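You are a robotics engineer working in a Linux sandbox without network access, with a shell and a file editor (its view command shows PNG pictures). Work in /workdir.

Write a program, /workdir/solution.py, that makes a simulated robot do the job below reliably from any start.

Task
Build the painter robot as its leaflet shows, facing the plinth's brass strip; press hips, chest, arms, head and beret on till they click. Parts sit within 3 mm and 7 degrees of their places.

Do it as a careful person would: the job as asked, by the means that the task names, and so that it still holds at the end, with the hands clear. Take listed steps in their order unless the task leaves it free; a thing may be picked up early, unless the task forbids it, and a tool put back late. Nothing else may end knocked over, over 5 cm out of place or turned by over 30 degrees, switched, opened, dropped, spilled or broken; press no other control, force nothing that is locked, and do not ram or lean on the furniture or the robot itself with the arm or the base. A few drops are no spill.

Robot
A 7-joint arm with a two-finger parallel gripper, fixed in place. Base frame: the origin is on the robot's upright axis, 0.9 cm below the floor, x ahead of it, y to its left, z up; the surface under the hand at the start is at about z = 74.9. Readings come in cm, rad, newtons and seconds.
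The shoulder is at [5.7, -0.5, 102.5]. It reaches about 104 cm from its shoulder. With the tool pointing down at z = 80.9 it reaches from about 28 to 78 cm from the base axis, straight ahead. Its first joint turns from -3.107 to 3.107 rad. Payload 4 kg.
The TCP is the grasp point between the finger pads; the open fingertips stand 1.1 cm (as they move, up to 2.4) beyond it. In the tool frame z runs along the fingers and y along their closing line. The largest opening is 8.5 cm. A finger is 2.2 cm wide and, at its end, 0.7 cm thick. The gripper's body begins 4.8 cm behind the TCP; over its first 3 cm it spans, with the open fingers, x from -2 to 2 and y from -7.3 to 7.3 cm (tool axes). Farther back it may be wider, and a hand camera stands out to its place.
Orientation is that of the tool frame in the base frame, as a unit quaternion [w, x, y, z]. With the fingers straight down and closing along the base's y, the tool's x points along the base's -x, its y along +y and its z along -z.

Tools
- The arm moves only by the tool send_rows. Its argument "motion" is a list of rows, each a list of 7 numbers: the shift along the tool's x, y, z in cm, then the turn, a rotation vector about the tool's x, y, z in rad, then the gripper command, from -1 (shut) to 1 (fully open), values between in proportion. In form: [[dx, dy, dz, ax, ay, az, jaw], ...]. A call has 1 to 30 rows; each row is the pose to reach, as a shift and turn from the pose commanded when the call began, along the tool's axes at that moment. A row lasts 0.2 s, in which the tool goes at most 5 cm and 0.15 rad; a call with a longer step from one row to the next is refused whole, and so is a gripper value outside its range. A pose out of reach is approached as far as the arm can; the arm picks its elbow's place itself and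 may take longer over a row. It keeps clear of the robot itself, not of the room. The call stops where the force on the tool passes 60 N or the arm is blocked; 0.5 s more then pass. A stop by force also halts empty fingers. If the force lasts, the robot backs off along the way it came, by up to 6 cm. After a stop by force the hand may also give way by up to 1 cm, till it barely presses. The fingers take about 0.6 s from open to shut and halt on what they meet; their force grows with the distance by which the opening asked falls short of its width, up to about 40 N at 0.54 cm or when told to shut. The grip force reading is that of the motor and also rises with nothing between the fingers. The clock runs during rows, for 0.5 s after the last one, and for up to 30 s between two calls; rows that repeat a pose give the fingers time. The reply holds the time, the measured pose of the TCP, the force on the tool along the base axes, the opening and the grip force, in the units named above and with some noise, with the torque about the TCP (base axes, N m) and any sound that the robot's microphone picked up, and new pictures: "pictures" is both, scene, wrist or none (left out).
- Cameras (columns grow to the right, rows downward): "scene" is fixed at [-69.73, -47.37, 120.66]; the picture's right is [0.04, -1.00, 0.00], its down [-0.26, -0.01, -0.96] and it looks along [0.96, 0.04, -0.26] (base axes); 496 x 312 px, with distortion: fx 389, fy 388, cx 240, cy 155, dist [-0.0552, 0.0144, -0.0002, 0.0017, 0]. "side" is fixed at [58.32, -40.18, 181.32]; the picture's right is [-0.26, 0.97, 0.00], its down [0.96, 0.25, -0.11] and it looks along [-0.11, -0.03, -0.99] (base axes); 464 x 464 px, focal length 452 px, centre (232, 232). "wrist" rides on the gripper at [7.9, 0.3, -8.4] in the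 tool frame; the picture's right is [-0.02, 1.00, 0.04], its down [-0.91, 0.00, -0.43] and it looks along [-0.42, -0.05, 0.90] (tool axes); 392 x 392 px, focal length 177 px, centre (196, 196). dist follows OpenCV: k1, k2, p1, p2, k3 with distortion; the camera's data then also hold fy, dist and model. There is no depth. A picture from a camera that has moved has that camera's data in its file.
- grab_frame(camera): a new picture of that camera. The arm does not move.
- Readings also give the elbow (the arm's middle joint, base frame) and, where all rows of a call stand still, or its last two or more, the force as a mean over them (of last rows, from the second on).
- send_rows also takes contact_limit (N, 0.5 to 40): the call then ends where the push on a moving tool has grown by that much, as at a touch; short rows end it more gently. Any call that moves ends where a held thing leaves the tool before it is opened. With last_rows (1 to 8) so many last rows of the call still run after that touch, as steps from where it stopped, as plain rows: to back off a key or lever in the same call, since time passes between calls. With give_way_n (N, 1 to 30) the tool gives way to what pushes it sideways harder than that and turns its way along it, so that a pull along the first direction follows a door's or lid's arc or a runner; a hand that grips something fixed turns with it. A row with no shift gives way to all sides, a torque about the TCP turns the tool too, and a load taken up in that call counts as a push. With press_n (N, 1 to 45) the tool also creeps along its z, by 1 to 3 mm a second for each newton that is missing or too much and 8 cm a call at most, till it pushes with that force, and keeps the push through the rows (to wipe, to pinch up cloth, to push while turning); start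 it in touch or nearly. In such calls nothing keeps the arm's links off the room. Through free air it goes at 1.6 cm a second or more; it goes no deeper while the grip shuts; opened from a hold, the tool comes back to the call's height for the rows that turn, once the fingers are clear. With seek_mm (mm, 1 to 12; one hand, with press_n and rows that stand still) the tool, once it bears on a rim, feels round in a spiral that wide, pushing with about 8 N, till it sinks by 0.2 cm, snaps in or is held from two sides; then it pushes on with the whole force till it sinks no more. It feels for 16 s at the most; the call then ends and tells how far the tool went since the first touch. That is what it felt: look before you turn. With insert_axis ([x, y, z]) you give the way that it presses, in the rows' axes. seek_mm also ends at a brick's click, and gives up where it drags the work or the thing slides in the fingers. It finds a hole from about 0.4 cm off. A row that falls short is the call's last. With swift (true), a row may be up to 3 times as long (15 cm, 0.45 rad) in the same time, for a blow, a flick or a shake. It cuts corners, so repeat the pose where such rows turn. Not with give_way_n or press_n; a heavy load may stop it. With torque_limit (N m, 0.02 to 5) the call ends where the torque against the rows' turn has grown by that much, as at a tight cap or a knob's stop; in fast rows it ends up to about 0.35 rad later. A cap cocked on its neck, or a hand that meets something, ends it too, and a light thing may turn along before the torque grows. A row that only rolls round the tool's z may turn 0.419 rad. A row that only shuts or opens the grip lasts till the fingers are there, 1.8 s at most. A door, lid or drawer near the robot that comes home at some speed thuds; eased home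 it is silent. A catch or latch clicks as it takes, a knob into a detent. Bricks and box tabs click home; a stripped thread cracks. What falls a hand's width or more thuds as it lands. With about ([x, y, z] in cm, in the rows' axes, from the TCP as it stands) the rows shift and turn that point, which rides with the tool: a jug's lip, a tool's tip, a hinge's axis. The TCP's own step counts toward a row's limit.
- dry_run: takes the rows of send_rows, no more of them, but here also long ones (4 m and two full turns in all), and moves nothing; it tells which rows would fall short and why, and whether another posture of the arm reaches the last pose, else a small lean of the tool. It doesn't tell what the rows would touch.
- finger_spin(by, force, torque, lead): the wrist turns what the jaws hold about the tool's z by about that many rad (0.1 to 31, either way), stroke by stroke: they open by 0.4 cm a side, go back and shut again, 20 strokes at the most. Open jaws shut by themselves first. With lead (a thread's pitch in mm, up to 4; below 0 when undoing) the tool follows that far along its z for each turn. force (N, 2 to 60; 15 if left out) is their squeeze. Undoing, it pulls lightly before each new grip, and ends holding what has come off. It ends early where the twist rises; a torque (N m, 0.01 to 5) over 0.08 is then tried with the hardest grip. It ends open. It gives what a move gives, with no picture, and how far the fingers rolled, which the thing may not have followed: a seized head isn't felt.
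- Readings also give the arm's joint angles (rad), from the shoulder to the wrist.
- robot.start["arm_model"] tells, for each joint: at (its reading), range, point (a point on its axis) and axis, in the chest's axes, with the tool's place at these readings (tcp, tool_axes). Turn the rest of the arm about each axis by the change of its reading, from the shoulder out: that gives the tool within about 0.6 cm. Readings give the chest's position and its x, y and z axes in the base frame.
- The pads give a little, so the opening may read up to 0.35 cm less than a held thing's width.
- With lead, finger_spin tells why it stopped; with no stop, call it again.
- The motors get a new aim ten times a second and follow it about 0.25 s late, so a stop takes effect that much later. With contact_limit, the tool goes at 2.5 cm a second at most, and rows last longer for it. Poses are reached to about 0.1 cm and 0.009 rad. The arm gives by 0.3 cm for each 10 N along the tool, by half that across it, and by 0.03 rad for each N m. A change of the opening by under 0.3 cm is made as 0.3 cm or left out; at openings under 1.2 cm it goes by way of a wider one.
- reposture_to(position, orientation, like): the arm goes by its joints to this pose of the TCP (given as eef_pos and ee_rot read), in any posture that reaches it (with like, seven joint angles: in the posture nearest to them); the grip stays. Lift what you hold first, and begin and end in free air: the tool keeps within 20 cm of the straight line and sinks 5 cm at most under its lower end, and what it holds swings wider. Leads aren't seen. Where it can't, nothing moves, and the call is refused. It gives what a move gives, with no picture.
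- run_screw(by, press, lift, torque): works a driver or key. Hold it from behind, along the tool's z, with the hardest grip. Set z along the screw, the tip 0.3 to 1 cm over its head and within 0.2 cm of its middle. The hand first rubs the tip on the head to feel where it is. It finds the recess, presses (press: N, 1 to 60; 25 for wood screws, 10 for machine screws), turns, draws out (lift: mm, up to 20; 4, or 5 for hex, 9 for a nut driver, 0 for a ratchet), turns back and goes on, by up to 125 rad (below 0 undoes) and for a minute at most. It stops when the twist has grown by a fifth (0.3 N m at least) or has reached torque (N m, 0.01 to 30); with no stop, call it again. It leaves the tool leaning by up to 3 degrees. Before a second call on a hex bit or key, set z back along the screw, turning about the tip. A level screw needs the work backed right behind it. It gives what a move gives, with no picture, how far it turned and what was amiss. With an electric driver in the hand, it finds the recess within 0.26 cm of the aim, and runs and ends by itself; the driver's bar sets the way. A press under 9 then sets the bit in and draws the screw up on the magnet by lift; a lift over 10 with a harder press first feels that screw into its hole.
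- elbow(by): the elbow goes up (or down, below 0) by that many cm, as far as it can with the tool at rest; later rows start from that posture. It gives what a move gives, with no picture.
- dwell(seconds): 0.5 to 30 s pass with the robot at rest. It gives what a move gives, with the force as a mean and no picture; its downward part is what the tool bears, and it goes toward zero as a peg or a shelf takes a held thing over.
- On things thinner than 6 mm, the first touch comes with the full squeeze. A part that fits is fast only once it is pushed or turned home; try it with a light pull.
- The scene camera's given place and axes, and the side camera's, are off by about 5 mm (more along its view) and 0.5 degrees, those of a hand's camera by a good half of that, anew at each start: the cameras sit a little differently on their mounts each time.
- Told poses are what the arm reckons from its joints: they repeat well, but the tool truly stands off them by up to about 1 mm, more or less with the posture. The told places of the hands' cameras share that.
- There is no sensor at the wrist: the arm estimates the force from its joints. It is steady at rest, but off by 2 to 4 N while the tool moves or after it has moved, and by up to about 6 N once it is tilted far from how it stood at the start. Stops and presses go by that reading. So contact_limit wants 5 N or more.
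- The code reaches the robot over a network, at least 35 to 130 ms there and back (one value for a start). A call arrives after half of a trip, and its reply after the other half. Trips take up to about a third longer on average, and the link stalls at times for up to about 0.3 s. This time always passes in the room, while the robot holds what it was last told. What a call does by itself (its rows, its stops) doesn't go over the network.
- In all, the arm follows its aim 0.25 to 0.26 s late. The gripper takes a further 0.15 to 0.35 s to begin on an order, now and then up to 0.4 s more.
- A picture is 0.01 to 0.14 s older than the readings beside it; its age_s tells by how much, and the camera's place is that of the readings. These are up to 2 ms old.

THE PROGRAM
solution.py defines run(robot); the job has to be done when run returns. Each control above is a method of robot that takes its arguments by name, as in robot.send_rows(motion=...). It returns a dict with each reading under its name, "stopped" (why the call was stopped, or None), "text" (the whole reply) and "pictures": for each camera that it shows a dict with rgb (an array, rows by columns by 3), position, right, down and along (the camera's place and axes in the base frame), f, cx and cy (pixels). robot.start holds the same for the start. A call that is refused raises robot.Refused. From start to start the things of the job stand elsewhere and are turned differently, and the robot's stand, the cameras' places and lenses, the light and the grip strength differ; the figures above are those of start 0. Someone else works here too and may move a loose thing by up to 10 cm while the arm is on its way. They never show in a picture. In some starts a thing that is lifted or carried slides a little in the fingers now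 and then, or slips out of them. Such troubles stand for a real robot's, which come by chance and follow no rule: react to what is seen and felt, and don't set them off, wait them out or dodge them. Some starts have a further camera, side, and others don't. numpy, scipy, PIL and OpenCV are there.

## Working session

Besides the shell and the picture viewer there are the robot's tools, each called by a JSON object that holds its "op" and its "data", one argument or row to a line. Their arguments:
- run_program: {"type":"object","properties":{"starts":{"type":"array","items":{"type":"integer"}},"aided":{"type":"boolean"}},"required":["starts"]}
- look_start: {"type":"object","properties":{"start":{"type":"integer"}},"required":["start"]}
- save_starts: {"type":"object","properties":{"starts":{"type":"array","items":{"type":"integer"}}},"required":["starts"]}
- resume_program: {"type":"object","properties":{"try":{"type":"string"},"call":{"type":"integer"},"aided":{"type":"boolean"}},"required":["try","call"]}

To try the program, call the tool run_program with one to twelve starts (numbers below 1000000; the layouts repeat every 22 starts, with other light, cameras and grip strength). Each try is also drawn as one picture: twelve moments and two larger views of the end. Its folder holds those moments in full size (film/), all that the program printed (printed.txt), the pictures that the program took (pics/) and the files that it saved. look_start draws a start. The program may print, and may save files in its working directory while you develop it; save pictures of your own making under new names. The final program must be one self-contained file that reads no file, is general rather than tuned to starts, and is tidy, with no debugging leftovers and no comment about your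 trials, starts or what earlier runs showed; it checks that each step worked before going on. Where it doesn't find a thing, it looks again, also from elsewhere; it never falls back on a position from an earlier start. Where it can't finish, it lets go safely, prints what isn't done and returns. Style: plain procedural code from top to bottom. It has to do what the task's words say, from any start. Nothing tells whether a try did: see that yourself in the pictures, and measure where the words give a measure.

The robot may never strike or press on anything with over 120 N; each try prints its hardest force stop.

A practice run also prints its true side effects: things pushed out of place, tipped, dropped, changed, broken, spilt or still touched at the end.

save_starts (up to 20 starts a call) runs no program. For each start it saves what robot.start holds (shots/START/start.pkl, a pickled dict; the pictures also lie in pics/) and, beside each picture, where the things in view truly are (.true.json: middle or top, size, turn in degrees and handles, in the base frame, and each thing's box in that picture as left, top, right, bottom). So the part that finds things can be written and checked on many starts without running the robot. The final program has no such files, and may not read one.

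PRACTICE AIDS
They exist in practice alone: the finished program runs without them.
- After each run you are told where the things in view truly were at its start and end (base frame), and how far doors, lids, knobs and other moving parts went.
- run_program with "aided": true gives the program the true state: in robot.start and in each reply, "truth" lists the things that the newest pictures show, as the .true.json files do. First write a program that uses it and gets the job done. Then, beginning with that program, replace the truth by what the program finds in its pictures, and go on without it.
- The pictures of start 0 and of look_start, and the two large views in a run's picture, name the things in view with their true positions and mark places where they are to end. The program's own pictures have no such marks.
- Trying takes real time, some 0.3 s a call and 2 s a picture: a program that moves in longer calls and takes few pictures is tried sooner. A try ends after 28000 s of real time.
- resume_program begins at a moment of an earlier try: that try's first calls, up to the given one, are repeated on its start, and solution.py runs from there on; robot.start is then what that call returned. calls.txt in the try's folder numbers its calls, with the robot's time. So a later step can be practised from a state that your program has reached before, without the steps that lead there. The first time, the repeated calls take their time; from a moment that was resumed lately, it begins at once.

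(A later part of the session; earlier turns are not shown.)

```bash
cd /workdir && wc -l src/*.py && cat src/10_basics.py src/15_shapes.py src/17_parts.py src/20_hand.py
```

```text
   78 src/10_basics.py
   40 src/15_shapes.py
  150 src/17_parts.py
   22 src/20_hand.py
   29 src/25_colour.py
  119 src/30_vision.py
  233 src/35_recognise.py
  104 src/38_map.py
  233 src/40_arm.py
  150 src/45_plan.py
  112 src/50_look.py
  167 src/55_find.py
  208 src/60_handle.py
  131 src/70_main.py
 1776 total
"""Builds the painter robot on its plinth, step by step as the leaflet shows.

Lengths are in cm, angles in rad and forces in N. A pose is a 4 x 4 matrix. In a part's own
frame the origin is the mouth of its socket, z is up and the figure's front is along -y.
"""
import functools
import itertools
from types import SimpleNamespace as Record

import cv2
import numpy as np
from scipy import ndimage
from scipy.spatial import ConvexHull
from scipy.spatial.transform import Rotation

# ---------------------------------------------------------------- poses

X, Y, Z = np.eye(3)
PI = np.pi
norm = np.linalg.norm
inv = np.linalg.inv


def unit(v):
    return np.asarray(v, float) / (norm(v, axis=-1, keepdims=True) + 1e-12)


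def wrap(angle, period=2 * PI):
    return (angle + period / 2) % period - period / 2


def pose(place=(0, 0, 0), turn=(0, 0, 0)):
    T = np.eye(4)
    T[:3, :3] = cv2.Rodrigues(np.array(turn, float))[0]
    T[:3, 3] = place
    return T


def spin(axis, angle):
    return pose(turn=axis * angle)


def moved(T, place):
    T = T.copy()
    T[:3, 3] = place
    return T


def raised(T, height):
    return pose(Z * height) @ T


def apply(T, points):
    return np.asarray(points) @ T[:3, :3].T + T[:3, 3]


def turn_of(T):
    return Rotation.from_matrix(T[:3, :3]).as_rotvec()


def nudged(T, step, about):
    """T shifted by step[:3] and turned by step[3:] about a point, all in the outer frame."""
    return pose(about + step[:3], step[3:]) @ pose(-about) @ T


def between(A, B, share):
    turn = turn_of(inv(A) @ B)
    return moved(A @ pose(turn=turn * share), A[:3, 3] + (B[:3, 3] - A[:3, 3]) * share)


def apart(A, B):
    """The difference of two poses, in which a tenth of a radian counts as a centimetre."""
    return norm(A[:3, 3] - B[:3, 3]) + 7 * norm(A[:3, :3] - B[:3, :3])


def lean_of(T):
    return np.arccos(np.clip(T[2, 2], -1, 1))


# ---------------------------------------------------------------- shapes

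RED, BLUE, TEAL, ORANGE, YELLOW, PURPLE, CREAM, WOOD, BRASS, BLACK, HOLE, STEEL, HAND = range(13)


def solid(colour, points):
    """A convex piece of one colour."""
    points = np.array(points, float)
    planes = np.unique(np.round(ConvexHull(points).equations, 5), axis=0)
    low, high = points.min(0), points.max(0)
    middle = (low + high) / 2
    return Record(colour=colour, points=points, planes=planes, middle=middle,
                  half=(high - low) / 2, radius=norm(points - middle, axis=1).max())


def box(colour, xs, ys, zs, bevel=0.0):
    spans = np.array([xs, ys, zs], float)
    signs = np.array(list(itertools.product((-1, 1), repeat=3)))
    corners = spans.mean(1) + signs * (np.ptp(spans, axis=1) / 2 - bevel)
    if not bevel:
        return solid(colour, corners)
    ways = unit(list(itertools.product((0, 1), repeat=3))[1:])
    return solid(colour, (corners[:, None] + bevel * signs[:, None] * ways).reshape(-1, 3))


def lathe(colour, profile, at=np.eye(4)):
    """A round piece from (radius, height) pairs."""
    angles = np.arange(32) * PI / 16
    return solid(colour, apply(at, [(r * np.cos(a), r * np.sin(a), z)
                                    for r, z in profile for a in angles]))


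def drum(colour, radius, low, high, at=np.eye(4)):
    return lathe(colour, [(radius, low), (radius, high)], at)


def span(half, middle=0.0):
    return middle - half, middle + half


# ---------------------------------------------------------------- the kit


def arm_solids(hand):
    return [box(BLUE, span(1.1), span(1.2), (0, 2.0), 0.3),
            box(BLUE, span(0.8), (-4.4, -0.6), (0, 1.6), 0.3),
            box(HOLE, span(0.44), span(0.44), (-0.005, 0))] + hand


def bore(radius, height):
    return [drum(HOLE, radius, -0.005, 0), drum(HOLE, radius, height, height + 0.005)]


IN_FIST, ON_PALM = pose((0, -5.4, 0)), pose((0, -5.8, 0))
SOLIDS = {
    'plinth': [box(BLACK, span(6), (-5.0, 4.5), (0.25, 2.25), 0.3),
               box(BRASS, span(4), (-4.75, -3.75), (2.25, 2.35))]
    + [box(BRASS, span(0.4, x), span(0.4), (2.1, 10.43), 0.08) for x in (-1.9, 1.9)],
    'boot': [box(RED, span(1.5), (-1.4, 1.5), (0, 2.4), 0.3),
             box(RED, span(1.5), (-3.4, -0.9), (0, 1.45), 0.4),
             box(CREAM, span(1.5), (-3.4, -1.3), (0, 0.2)),
             box(HOLE, span(0.42), span(0.42), (-0.005, 0)),
             box(HOLE, span(0.42), span(0.42), (2.4, 2.405))],
    'leg': [lathe(BLUE, [(1.17, 0), (1.23, 0.1), (1.23, 1.7)]),
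            lathe(BLUE, [(1.05, 1.7), (1.3, 2.3), (1.05, 2.9)]),
            lathe(BLUE, [(1.23, 2.9), (1.23, 4.5), (1.17, 4.6)])] + bore(0.62, 4.6),
    'hips': [box(TEAL, span(3.5), span(1.8), (0, 2.4), 0.3),
             box(TEAL, span(0.5), span(0.5), (2.0, 5.2), 0.08),
             box(ORANGE, span(0.9), (-1.82, -1.8), (0.65, 1.75))]
    + [box(HOLE, span(0.43, x), span(0.43), (-0.005, 0)) for x in (-1.9, 1.9)],
    'ring': [lathe(BLACK, [(1.6, 0), (1.7, 0.2), (1.7, 1.4), (1.6, 1.6)])],
    'chest': [box(TEAL, span(2.9), span(2.1), (0, 5.2), 0.38),
              box(TEAL, span(0.5), span(0.5), (5.0, 7.4), 0.08),
              box(TEAL, span(5.4), span(1.1), (2.0, 3.2), 0.2),
              box(CREAM, span(1.6), (-2.12, -2.1), (1.45, 3.95)),
              box(HOLE, span(0.53), span(0.53), (-0.005, 0))]
    + [box(TEAL, span(0.4, x), span(0.4), (3.0, 4.28), 0.08) for x in (-4.3, 4.3)],
    'fist': arm_solids([drum(ORANGE, 1.2, 0, 1.75, IN_FIST),
                        drum(HOLE, 0.42, 1.75, 1.755, IN_FIST)]),
    'palm': arm_solids([drum(CREAM, 1.4, 0, 0.77, ON_PALM), drum(CREAM, 0.35, 0.5, 1.4, ON_PALM)]),
    'collar': [lathe(ORANGE, [(1.73, 0), (1.8, 0.7), (1.55, 1.0)])] + bore(0.74, 1.0),
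    'head': [box(CREAM, span(2.4), span(2.0), (0, 4.05), 0.38),
             drum(ORANGE, 0.8, -2.7, 2.7, pose((0, 0, 2.16), Y * PI / 2)),
             drum(CREAM, 0.45, 3.5, 4.8), box(BLACK, span(2.0), (-2.02, -2.0), (0.8, 3.45)),
             box(HOLE, span(0.53), span(0.53), (-0.005, 0))],
    'beret': [lathe(RED, [(2.4, 0), (2.5, 0.9), (1.5, 1.5), (0.3, 1.7)]), drum(RED, 0.2, 1.5, 2.2)],
    'pot': [drum(PURPLE, 1.1, 0, 2.4), drum(YELLOW, 0.9, 2.4, 2.405), drum(HOLE, 0.42, -0.005, 0)],
    'brush': [drum(ORANGE, 0.38, 0, 1.55), drum(ORANGE, 0.65, 1.55, 4.35),
              drum(STEEL, 0.65, 4.35, 5.45), lathe(YELLOW, [(0.6, 5.45), (0.7, 6.05), (0.05, 7.6)])],
    'stand': [drum(WOOD, 2.0, 0, 2.0), drum(HOLE, 0.42, 2.0, 2.005)]}


# Where the jaws can hold a part: point, closing axis, width, and the cost of using that grip
# on the table and on the figure.
NEVER = np.inf
ARM_GRIPS = [((0, -3.45, 0.8), X, 1.6, 0, 0), ((0, -2.6, 0.8), X, 1.6, 0, NEVER),
             ((0, 0, 1.0), X, 2.2, 0.3, NEVER), ((0, -2.7, 0.8), Z, 1.6, 0, NEVER)]
GRIPS = {
    'plinth': [((0, 0, 9.0), X, 4.6, 0, NEVER)],
    'boot': [((0, -0.95, 0.75), Y, 4.9, 0, 0), ((0, -0.2, 1.15), X, 3.0, 0, NEVER),
             ((0, 0, 1.2), Z, 2.4, 0, NEVER)],
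    'leg': [((0, 0, 3.3), X, 2.45, 0, 0), ((0, 0, 2.3), Z, 4.6, 0.3, NEVER)],
    'hips': [((0, 0, 1.2), Y, 3.6, 0, 0), ((0, 0, 1.2), X, 7.0, 0.1, 0.1),
             ((0, 0, 3.9), X, 1.0, 0.3, 1), ((0, 0, 2.6), Z, 5.2, 0.3, NEVER)],
    'ring': [((0, 0, 0.8), X, 3.35, 0, 0), ((0, 0, 0.8), Z, 1.6, 0, NEVER)],
    'chest': [((0, 0, 3.7), Y, 4.2, 0, 0), ((0, 0, 6.5), X, 1.0, 0.2, 1),
              ((0, 0, 0.75), X, 5.8, 0.3, NEVER), ((1.8, 0, 2.6), Z, 5.2, 0.1, NEVER),
              ((-1.8, 0, 2.6), Z, 5.2, 0.1, NEVER)],
    'fist': ARM_GRIPS + [((0, -2.7, 0.8), Y, 7.75, 0.8, NEVER)],
    'palm': ARM_GRIPS,
    'collar': [((0, 0, 0.48), X, 3.5, 0, 0), ((0, 0, 0.5), Z, 1.0, 0, NEVER)],
    'head': [((0, 0, 2.3), Y, 4.0, 0, 0), ((0, 0, 2.2), X, 5.4, 0.2, 0.3),
             ((0, 0, 2.4), Z, 4.8, 0.3, NEVER)],
    'beret': [((0, 0, 0.48), X, 4.9, 0, 0), ((0, 0, 1.1), Z, 2.2, 1, NEVER)],
    'pot': [((0, 0, 1.3), X, 2.2, 0, 0), ((0, 0, 1.2), Z, 2.4, 0, NEVER)],
    'brush': [((0, 0, 4.0), X, 1.3, 0, 0)]}
ROUND = ('leg', 'ring', 'collar', 'beret', 'pot', 'brush', 'stand')
FRONT_MARKED = ('hips', 'chest', 'head')
EITHER_WAY_UP = {'leg': 4.6, 'ring': 1.6}


def leaflet_step(name, kind, seat, depth, onto, clicks=False, slides=0.0):
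    """A part's seat on the plinth, how deep it goes on, and the step whose part carries it."""
    return Record(name=name, kind=kind, seat=pose(seat), depth=depth, onto=onto, clicks=clicks,
                  slides=slides)


STEPS = [leaflet_step('right boot', 'boot', (-1.9, 0, 2.25), 8.18, 'plinth', slides=1.5),
         leaflet_step('left boot', 'boot', (1.9, 0, 2.25), 8.18, 'plinth', slides=1.5),
         leaflet_step('right leg', 'leg', (-1.9, 0, 4.65), 5.78, 'plinth'),
         leaflet_step('left leg', 'leg', (1.9, 0, 4.65), 5.78, 'plinth'),
         leaflet_step('hips', 'hips', (0, 0, 9.25), 1.18, 'plinth', True),
         leaflet_step('waist ring', 'ring', (0, 0, 11.65), 2.8, 'hips'),
         leaflet_step('chest', 'chest', (0, 0, 13.33), 1.12, 'hips', True),
         leaflet_step('arm with the fist', 'fist', (-4.3, 0, 16.53), 1.08, 'chest', True),
         leaflet_step('arm with the flat hand', 'palm', (4.3, 0, 16.53), 1.08, 'chest', True),
         leaflet_step('collar', 'collar', (0, 0, 18.53), 2.2, 'chest'),
         leaflet_step('head', 'head', (0, 0, 19.58), 1.2, 'chest', True),
         leaflet_step('beret', 'beret', (0, 0, 23.6), 0.75, 'head', True),
         leaflet_step('paint pot', 'pot', (4.3, -5.8, 17.3), 0.63, 'arm with the flat hand'),
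         leaflet_step('brush', 'brush', (-4.3, -5.4, 16.73), 1.55, 'arm with the fist')]


@functools.lru_cache(maxsize=None)
def skin(kind):
    """Points spread over a part's surface."""
    clouds = []
    for piece in SOLIDS[kind]:
        if piece.half.min() > 0.02:
            axes = [np.linspace(-h, h, int(h / 0.3) + 2) for h in piece.half]
            grid = np.stack(np.meshgrid(*axes), -1).reshape(-1, 3)
            grid = grid[np.isclose(abs(grid), piece.half).any(1)] + piece.middle
            for _ in range(3):
                beyond = grid @ piece.planes[:, :3].T + piece.planes[:, 3]
                grid -= piece.planes[beyond.argmax(1), :3] * np.maximum(beyond.max(1), 0)[:, None]
            clouds.append(grid)
    return np.concatenate(clouds)


@functools.lru_cache(maxsize=None)
def centre_of(kind):
    return np.average([piece.middle for piece in SOLIDS[kind]], axis=0,
                      weights=[piece.half.prod() for piece in SOLIDS[kind]])


def place_of(thing):
    return apply(thing.T, centre_of(thing.kind))


@functools.lru_cache(maxsize=None)
def rests(kind):
    """The ways a part can lie with its centre over the origin, upright first."""
    points = np.concatenate([piece.points for piece in SOLIDS[kind] if piece.half.min() > 0.02])
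    points = points - centre_of(kind)
    hull = ConvexHull(points)
    faces = np.unique(np.round(hull.equations, 4), axis=0)
    found = [Record(T=pose(-centre_of(kind) * (1, 1, 0)), firm=kind != 'brush')]
    for face in faces[np.argsort(-faces[:, 3])] if kind not in ('plinth', 'stand') else []:
        up = -unit(face[:3])
        around = unit(np.cross(up, unit(hull.points[hull.vertices]) + 1e-3))
        rise = [(-(unit(up + lean * around) @ points.T).min(1)).min() + face[3]
                for lean in (0.08, 0.4)]
        if kind in ROUND:
            up = np.array([0, norm(up[:2]), abs(up[2]) if kind in EITHER_WAY_UP else up[2]])
        if rise[0] > -1e-3 and all(up @ rest.T[2, :3] < 0.94 for rest in found):
            T = spin(unit(np.cross(up, Z) + 1e-6 * X), np.arccos(np.clip(up[2], -1, 1)))
            found.append(Record(T=pose(-Z * face[3]) @ T @ pose(-centre_of(kind)),
                                firm=rise[1] > -0.01))
    return found

# ---------------------------------------------------------------- the hand


def tip_of(gap):
    """How far the fingertips stand beyond the TCP at an opening."""
    return np.sqrt(5.7 ** 2 - (gap / 2 - 0.6) ** 2) - 3.3


@functools.lru_cache(maxsize=None)
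def hand_solids(gap):
    half, tip = gap / 2, tip_of(gap)
    solids = [box(HAND, span(1.6), span(4.2), (-8.5, -5.2)), drum(HAND, 3.8, -14, -8.0)]
    for side in (-1, 1):
        link = [(half + 0.3, tip - 4.7), (half + 1.6, tip - 4.7), (half + 3.1, tip - 5.6),
                (6.6, -7.2), (6.6, -9.0), (0.7, -8.3)]
        solids += [box(HAND, span(1.1), span(0.35, side * (half + 0.35)), (tip - 3.75, tip)),
                   box(HAND, span(0.8), span(0.3, side * (half + 1.0)), (tip - 3.75, tip - 0.3)),
                   box(HAND, span(1.35), span(0.75, side * (half + 0.85)), (tip - 5.0, tip - 3.8)),
                   solid(HAND, [(x, side * y, z) for x in (-1.95, 1.95) for y, z in link])]
    return solids
```

```bash
cd /workdir && cat src/40_arm.py src/45_plan.py
```

```text
# ---------------------------------------------------------------- reach and room

UPPER_ARM, FOREARM, WRIST = 42.07, 31.43, 30.95
DOWN = np.diag([1.0, -1.0, -1.0, 1.0])


def bearing(bot, place):
    return np.arctan2(place[1] - bot.shoulder[1], place[0] - bot.shoulder[0])


def posture(bot, T):
    """Joint angles that reach a tool pose, or each of many, with the elbow up."""
    wrist = T[..., :3, 3] - WRIST * T[..., :3, 2] - bot.shoulder
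    bend = ((wrist ** 2).sum(-1) - UPPER_ARM ** 2 - FOREARM ** 2) / (2 * UPPER_ARM * FOREARM)
    q1, q4 = np.arctan2(wrist[..., 1], wrist[..., 0]), np.arccos(np.clip(bend, -1, 1))
    q2 = (np.arctan2(norm(wrist[..., :2], axis=-1), wrist[..., 2])
          - np.arctan2(FOREARM * np.sin(q4), UPPER_ARM + FOREARM * np.cos(q4)))
    forearm = Rotation.from_euler('ZY', np.stack([q1, q2 + q4], -1)).as_matrix()
    M = np.swapaxes(forearm, -1, -2) @ T[..., :3, :3]
    return np.stack([q1, q2, 0 * q1, q4, -np.arctan2(M[..., 1, 2], M[..., 0, 2]),
                     np.arccos(np.clip(M[..., 2, 2], -1, 1)),
                     np.arctan2(M[..., 2, 1], M[..., 2, 0])], -1)


def tool_pose(bot, q):
    return (pose(bot.shoulder, Z * q[0]) @ spin(Y, q[1]) @ pose(Z * UPPER_ARM, Y * q[3])
            @ pose(Z * FOREARM, -Z * q[4]) @ spin(Y, q[5]) @ pose(Z * WRIST, Z * (PI - q[6])))


def strain(bot, T):
    """How awkward a tool pose, or each of many, is for the arm; infinite if out of reach."""
    q1, _, _, q4, q5, q6, q7 = abs(posture(bot, T)).T
    cost = (0.06 * q7 ** 2 + 2 * np.maximum(q7 - 2.2, 0) + 3 * np.maximum(0.65 - q4, 0)
            + 2 * np.maximum(0.6 - q6, 0))
    fine = (q1 < 2.9) & (q4 > 0.36) & (q4 < 2.45) & (q5 < 1.9) & (q6 > 0.25) & (q6 < 1.95)
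    return np.where(fine & (q7 < 2.75), cost, np.inf)


@functools.lru_cache(maxsize=None)
def hand_boxes(width, gap):
    """Boxes round the hand and the sweep of its fingers, in tool x, |y| and z."""
    inner, outer, tip, back = width / 2, gap / 2, tip_of(width), tip_of(gap)
    spans = np.array([[span(1.1), (inner + 0.12, outer + 0.7), (back - 3.8, tip)],
                      [span(0.9), (inner + 0.7, outer + 1.3), (back - 3.8, tip - 0.2)],
                      [span(1.4), (inner + 0.12, outer + 1.7), (back - 5.0, tip - 3.7)],
                      [span(2.0), (inner + 0.3, outer + 3.1), (-7.0, tip - 4.7)],
                      [span(2.0), span(max(6.7, outer + 3.1)), (-9.0, -4.8)],
                      [span(3.9), span(3.9), (-14.0, -7.8)],
                      [(3.8, 10.5), span(1.9), (-14.0, -7.6)],
                      [(-6.0, -3.3), span(1.9), (-11.0, -7.0)],
                      [(-4.5, 8.7), span(4.7), (-22.0, -13.5)],
                      [span(5.5), span(5.5), (-36.0, -22.0)]])
    return spans.mean(2), np.ptp(spans, axis=2) / 2


def hand_corners(width, gap):
    middles, halves = hand_boxes(width, gap)
    corners = middles[:, None] + halves[:, None] * list(itertools.product((-1, 1), repeat=3))
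    return np.r_[corners, corners * (1, -1, 1)].reshape(-1, 3)


def room_for_hand(T, width, gap, points):
    """The distance from the hand at a pose to the nearest of some points, up to 4 cm."""
    local = (points - T[:3, 3]) @ T[:3, :3]
    local[:, 1] = abs(local[:, 1])
    local = local[(abs(local[:, 0] - 2) < 12.5) & (local[:, 1] < 11.5) & (local[:, 2] < 6.5)]
    room = 4.0
    for middle, half in zip(*hand_boxes(width, gap)):
        x, y, z = (abs(local - middle) - half).T
        room = np.maximum(np.maximum(x, y), z).min(initial=room)
    return room


def room_for_arm(bot, T, width, gap, points):
    q = posture(bot, T)
    along = spin(Z, q[0])[:3, :3] @ spin(Y, q[1] + q[3])[:3, 2]
    high = points[points[:, 2] > bot.table + 10] - (T[:3, 3] - WRIST * T[:3, 2])
    aside = norm(high - np.clip(high @ along, -FOREARM, 0)[:, None] * along, axis=1)
    return min(room_for_hand(T, width, gap, points), aside.min(initial=99) - 6)


def surroundings(bot, without=None):
    return np.concatenate([np.zeros((0, 3))] + [
        apply(thing.T, skin(thing.kind)) for thing in bot.things
        if thing is not without and thing is not bot.held])


def room_in_passing(bot, T, points):
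    """The room that the arm and what it holds have at a pose, the table included."""
    gap = round(min(bot.gap, 8.5), 1)
    room = min(room_for_arm(bot, T, gap, gap, points),
               apply(T, hand_corners(gap, gap))[:, 2].min() - bot.table)
    if bot.held:
        own = skin(bot.held.kind)
        local = apply(inv(T @ bot.hold), points)
        beyond = np.maximum(own.min(0) - local, local - own.max(0)).max(1)
        room = min(beyond.min(initial=room), apply(T @ bot.hold, own)[:, 2].min() - bot.table)
    return room


# ---------------------------------------------------------------- moving


class Trouble(Exception):
    """A step did not go as it should."""


class Slipped(Trouble):
    """The part is no longer between the fingers."""


def take_in(bot, reply):
    w, x, y, z = reply['ee_rot']
    bot.T = pose(reply['eef_pos'], Rotation.from_quat([x, y, z, w]).as_rotvec())
    bot.joints, bot.gap = np.array(reply['joint angles']), reply['finger_gap']
    bot.force, bot.pictures = np.array(reply['force']), reply.get('pictures')
    bot.stopped, bot.text = reply.get('stopped') or '', reply['text']
    bot.clicked |= any(line.startswith('heard') and ('snap' in line or 'click' in line)
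                       for line in bot.text.splitlines())


def check_hold(bot):
    if bot.held:
        bot.held.T = bot.T @ bot.hold
        if 'left the tool' in bot.text or bot.gap < 0.6 * bot.width:
            raise Slipped('the %s slipped from the fingers' % bot.held.kind)


def follow(bot, poses, **options):
    """Sends the tool through poses, keeping track of the pose that is commanded."""
    for first in range(0, len(poses), 30):
        part = poses[first:first + 30]
        steps = [inv(bot.aim) @ T for T in part]
        rows = [[*map(float, S[:3, 3]), *map(float, turn_of(S)), bot.jaw] for S in steps]
        take_in(bot, bot.robot.send_rows(motion=rows, **options))
        if "row's line" in bot.text:
            bot.aim = min((between(A, B, share) for A, B in zip([bot.aim] + part, part)
                           for share in np.linspace(0, 1, 11)), key=lambda T: apart(T, bot.T))
        else:
            bot.aim = bot.T if bot.stopped or 'press_n' in options else part[-1]
        check_hold(bot)
        if bot.stopped:
            break


def paced(corners, step):
    """Rows along a chain of poses, none longer than the step, eased at both ends."""
    run = np.cumsum([0] + [max(norm(B[:3, 3] - A[:3, 3]) / step, norm(turn_of(inv(A) @ B)) / 0.13)
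                           + 1e-6 for A, B in zip(corners, corners[1:])])
    count = int(run[-1]) + 1
    shares = np.cumsum([0.4] + [1] * count + [0.4] if count > 1 and step > 1 else [1] * count)
    at = np.interp(shares / shares[-1] * run[-1], run, np.arange(len(run)))
    index = np.minimum(at.astype(int), len(run) - 2)
    return [between(corners[i], corners[i + 1], a - i) for a, i in zip(at, index)]


def move(bot, *corners, step=3.5):
    """Moves through free air, and makes sure that the tool has arrived."""
    for _ in range(3):
        follow(bot, paced([bot.aim, *corners], step))
        if bot.stopped:
            raise Trouble('the arm ' + bot.stopped)
        off = inv(bot.aim) @ bot.T
        arrived = norm(off[:3, 3]) < 0.2 and norm(turn_of(off)) < 0.014
        LOG(keep=dict(off=off)); arrived or LOG('  off', off[:3, 3].round(2), turn_of(off).round(3), bot.joints)
        bot.aim = between(bot.aim, bot.T, 0.3 if arrived else 1)
        if arrived:
            return
        corners = corners[-1:]
        if apart(bot.T, corners[0]) > 4:
            break
    raise Trouble('the arm did not reach a pose')


def feel(bot, T, step=0.3, limit=6.0):
    """Moves straight towards a pose; tells whether something was met on the way."""
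    for attempt in range(6):
        before = bot.T
        follow(bot, paced([bot.aim, T], step if not attempt else min(step, 0.15)),
               contact_limit=limit)
        if not bot.stopped or (attempt and apart(before, bot.T) < 0.15):
            break
    return bool(bot.stopped)


def set_jaw(bot, gap):
    bot.jaw = float(np.clip(gap / 4.25 - 1, -1, 1))
    follow(bot, [bot.aim])


def swing_to(bot, T):
    x, y, z, w = Rotation.from_matrix(T[:3, :3]).as_quat().tolist()
    take_in(bot, bot.robot.reposture_to(position=T[:3, 3].tolist(), orientation=[w, x, y, z],
                                        like=np.clip(posture(bot, T), -3, 3).tolist()))
    bot.aim = bot.T if bot.stopped else T
    check_hold(bot)


def lifted_to(bot, T, height):
    """A pose raised to a height, and drawn in as far as the arm's reach asks."""
    T = raised(T, max(height - T[2, 3], 0))
    wrist = T[:3, 3] - WRIST * T[:3, 2] - bot.shoulder
    excess = norm(wrist[:2]) - np.sqrt(max(72.4 ** 2 - wrist[2] ** 2, 400))
    return pose(-unit(wrist * (1, 1, 0)) * max(excess, 0)) @ T


def travel(bot, T):
    """Goes to a pose by a way that passes over everything known."""
    points = np.r_[surroundings(bot), bot.clutter]
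    first, last = posture(bot, bot.aim), posture(bot, T)
    first[6] = bot.joints[6] + wrap(first[6] - bot.joints[6])
    count = int(max(abs(last - first).max() / 0.12, norm(T[:3, 3] - bot.aim[:3, 3]) / 2)) + 2
    way = [bot.aim] + [tool_pose(bot, q) for q in np.linspace(first, last, count)[1:-1]] + [T]
    ends = [room_in_passing(bot, end, points) - 0.1 for end in (bot.aim, T)]
    heights = []
    for W in way:
        need = min(2.5, ends[0] + apart(W, way[0]) / 3, ends[1] + apart(W, T) / 3)
        heights.append(next((z for z in np.arange(W[2, 3], bot.table + 40, 1.5)
                             if room_in_passing(bot, lifted_to(bot, W, z), points) > need),
                            bot.table + 40))
    heights = np.minimum(np.maximum.accumulate(heights), np.maximum.accumulate(heights[::-1])[::-1])
    lifts = np.where(heights > [W[2, 3] + 0.01 for W in way], heights, 0)
    heights = ndimage.maximum_filter1d(lifts, 3)
    up = [lifted_to(bot, bot.aim, z) for z in np.arange(bot.aim[2, 3] + 3, heights[0], 3)]
    down = [lifted_to(bot, T, z) for z in np.arange(T[2, 3] + 3, heights[-1], 3)]
    move(bot, *up, *[lifted_to(bot, W, z) for W, z in zip(way, heights)], *down[::-1], T)


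def hand_pose(bot, place, yaw=0.0, lean=0.0, sway=0.0):
    """The tool at a place: camera outwards but for the yaw, fingers leaning outwards and aside."""
    return (pose(place, Z * bearing(bot, place)) @ spin(Y, -lean) @ spin(X, sway) @ spin(Z, yaw)
            @ DOWN)

# ---------------------------------------------------------------- choosing grips

REGRIP = 2.5


def opening(width):
    return min(width + 1.2, 8.5)


def turns_alike(kind):
    """The ways to turn a part that leave it looking the same."""
    turns = [spin(Z, a) for a in np.arange(24 if kind in ROUND else 1) * PI / 12]
    if kind in EITHER_WAY_UP:
        turns += [pose(Z * EITHER_WAY_UP[kind], Y * PI) @ T for T in turns]
    return np.array(turns)


@functools.lru_cache(maxsize=None)
def grasps(kind):
    """All tool poses in a part's frame in which the jaws can hold it."""
    found = []
    for (point, axis, width, loose, seated), side, pitch in itertools.product(
            GRIPS[kind], (-1, 1), np.arange(36) * PI / 18):
        ahead = Y if axis[2] else -Z
        frame = pose(point)
        frame[:3, :3] = np.c_[np.cross(side * axis, ahead), side * axis, ahead]
        wider = skin(kind)[abs((skin(kind) - point) @ axis) > width / 2 + 0.65]
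        for depth, shift in [(1.4, 0), (0.9, 0), (0.5, 0), (0.28, 0), (0.3, 0.6), (0.3, -0.6),
                             (0.05, 0.6), (0.05, -0.6)]:
            G = frame @ spin(Y, pitch) @ pose((shift, 0, depth - tip_of(width)))
            if (room_for_hand(G, width, opening(width), skin(kind)) > 0
                    and room_for_hand(G, width, opening(width), wider) > 0.3):
                shallow = 0.9 * (1.5 - depth) + 0.6 * abs(shift)
                found.append((G, width, loose + shallow, seated + shallow,
                              apply(G, hand_corners(width, opening(width)))))
    G, width, loose, seated, corners = map(np.array, zip(*found))
    spare = np.where(hand_corners(1.0, 2.0)[:, 2] > 0, 0.17, 0.8)
    return Record(G=G, width=width, loose=loose, seated=seated, corners=corners, spare=spare)


def handholds(bot, kind, T, rise, seated=False):
    """Grasp numbers, tool poses and costs with which the arm reaches a part at a pose."""
    table = grasps(kind)
    alike = T @ turns_alike(kind)
    slant = np.einsum('sa,gab->sgb', alike[:, 2, :3], table.G[:, :3, 1:3])
    base = table.seated if seated else table.loose
    level = abs(slant[..., 0]).min() + 0.1
    turn, number = np.nonzero((abs(slant[..., 0]) < level) & (slant[..., 1] < -0.55) & (base < 99))
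    tools = alike[turn] @ table.G[number]
    heights = np.einsum('nca,na->nc', table.corners[number], alike[turn, 2, :3]) - table.spare
    floor = bot.table if seated else apply(T, skin(kind))[:, 2].min()
    tilt = np.arccos(np.clip(-tools[:, 2, 2], -1, 1))
    cost = (base[number] + (2.5 if seated else 1) * (tilt + 2 * tilt ** 2)
            + np.maximum(strain(bot, tools), strain(bot, raised(tools, rise))))
    keep = (heights.min(1) + alike[turn, 2, 3] > floor) & np.isfinite(cost)
    return number[keep], tools[keep], cost[keep]


def crowding(bot, T, width, points):
    """The cost of the nearness of other things to the hand at a grasp."""
    gap = opening(width)
    room = min(room_for_arm(bot, T, width, gap, points),
               room_for_hand(raised(T, 3), width, gap, points))
    if room < 0.15:
        return np.inf
    doubt = max(2 - room_for_arm(bot, T, width, gap, bot.clutter), 0)
    return 0.8 * max(1.5 - room, 0) ** 2 + doubt ** 2


def free_spots(bot, thing):
    """A few bare places on the table, within easy reach, where a part may be set down."""
    others = np.r_[surroundings(bot, thing)[::5], bot.clutter]
    spots = bot.bare[:, :2]
    room = np.array([(norm(others[:, :2] - spot, axis=1) - 0.4 * (others[:, 2] - bot.table)).min()
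                     for spot in spots])
    size = norm(skin(thing.kind) - centre_of(thing.kind), axis=1).max()
    merit = (np.minimum(room, size + 7) + np.minimum(bot.bare[:, 2], size + 2)
             - 0.02 * (norm(spots - bot.shoulder[:2], axis=1) - 50) ** 2
             - 0.03 * norm(spots - thing.T[:2, 3], axis=1))
    chosen = []
    for k in np.argsort(-merit):
        if len(chosen) < 4 and merit[k] > merit.max() - 7 and all(
                norm(spots[k] - spot) > 6 for spot, _ in chosen):
            chosen.append((spots[k], 0.15 * (merit.max() - merit[k])))
    return chosen


def plan_grip(bot, thing, step):
    """The first carry of the cheapest chain of carries that ends with a part on its seat."""
    kind, table = thing.kind, grasps(thing.kind)
    points = surroundings(bot, thing)
    places = [thing.T, raised(seat_of(bot, step), step.slides)]
    holds = [handholds(bot, kind, places[0], 4),
             handholds(bot, kind, places[1], step.depth - step.slides + 2, True)]
    for failed in bot.failed_grips:
        holds[0][2][:] += [2.0 * (apart(tool, failed) < 3) for tool in holds[0][1]]
    best = cheapest_chain(bot, table, holds, points)
    if not best or best.cost > 2 * REGRIP:
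        for (spot, toll), rest, k in itertools.product(free_spots(bot, thing), rests(kind),
                                                      range(12)):
            if rest.firm and not (k and kind in ROUND and abs(rest.T[2, 2]) > 0.99):
                yaw = bearing(bot, spot) + k * PI / 6
                places.append(pose([*spot, bot.table], Z * yaw) @ rest.T)
                number, tools, cost = handholds(bot, kind, places[-1], 4)
                holds.append((number, tools, cost + (REGRIP + toll) / 2))
        best = cheapest_chain(bot, table, holds, points)
    if not best:
        raise Trouble('no grip on the %s leads to its place' % step.name)
    return Record(tool=best.first, width=table.width[best.number], final=best.place == 1,
                  hold=inv(table.G[best.number]), goal=best.second @ inv(table.G[best.number]),
                  cost=best.cost)


def cheapest_chain(bot, table, holds, points):
    """Searches from place 0 to place 1, checking for room only where the search leads."""
    number, tools, cost = map(np.concatenate, zip(*holds))
    place = np.repeat(np.arange(len(holds)), [len(hold[0]) for hold in holds])
    checked = np.zeros(len(cost), bool)

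    def spread(source):
        lying, held = np.full(len(holds), np.inf), np.full(len(table.G), np.inf)
        lying[source] = 0
        for _ in range(5):
            np.minimum.at(held, number, lying[place] + cost)
            np.minimum.at(lying, place, held[number] + cost)
        return lying, held

    for _ in range(120):
        (to_lying, to_held), (from_lying, from_held) = spread(0), spread(1)
        if np.isinf(to_lying[1]):
            break
        through = cost + np.minimum(to_lying[place] + from_held[number],
                                    to_held[number] + from_lying[place])
        if checked[through < to_lying[1] + 1e-6].all():
            first = np.where(place == 0, cost + from_held[number], np.inf).argmin()
            second = np.where(number == number[first], cost + from_lying[place], np.inf).argmin()
            return Record(first=tools[first], second=tools[second], number=number[first],
                          place=place[second], cost=to_lying[1])
        through[checked] = np.inf
        for k in np.argsort(through)[:min(60, np.isfinite(through).sum())]:
            cost[k] += crowding(bot, tools[k], table.width[number[k]], points)
            checked[k] = True
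    return None


def seat_of(bot, step):
    """Where a step's part belongs, going by the part that carries it."""
    below = next((other.seat for other in STEPS if other.name == step.onto), np.eye(4))
    return bot.built[step.onto].T @ inv(below) @ step.seat
```

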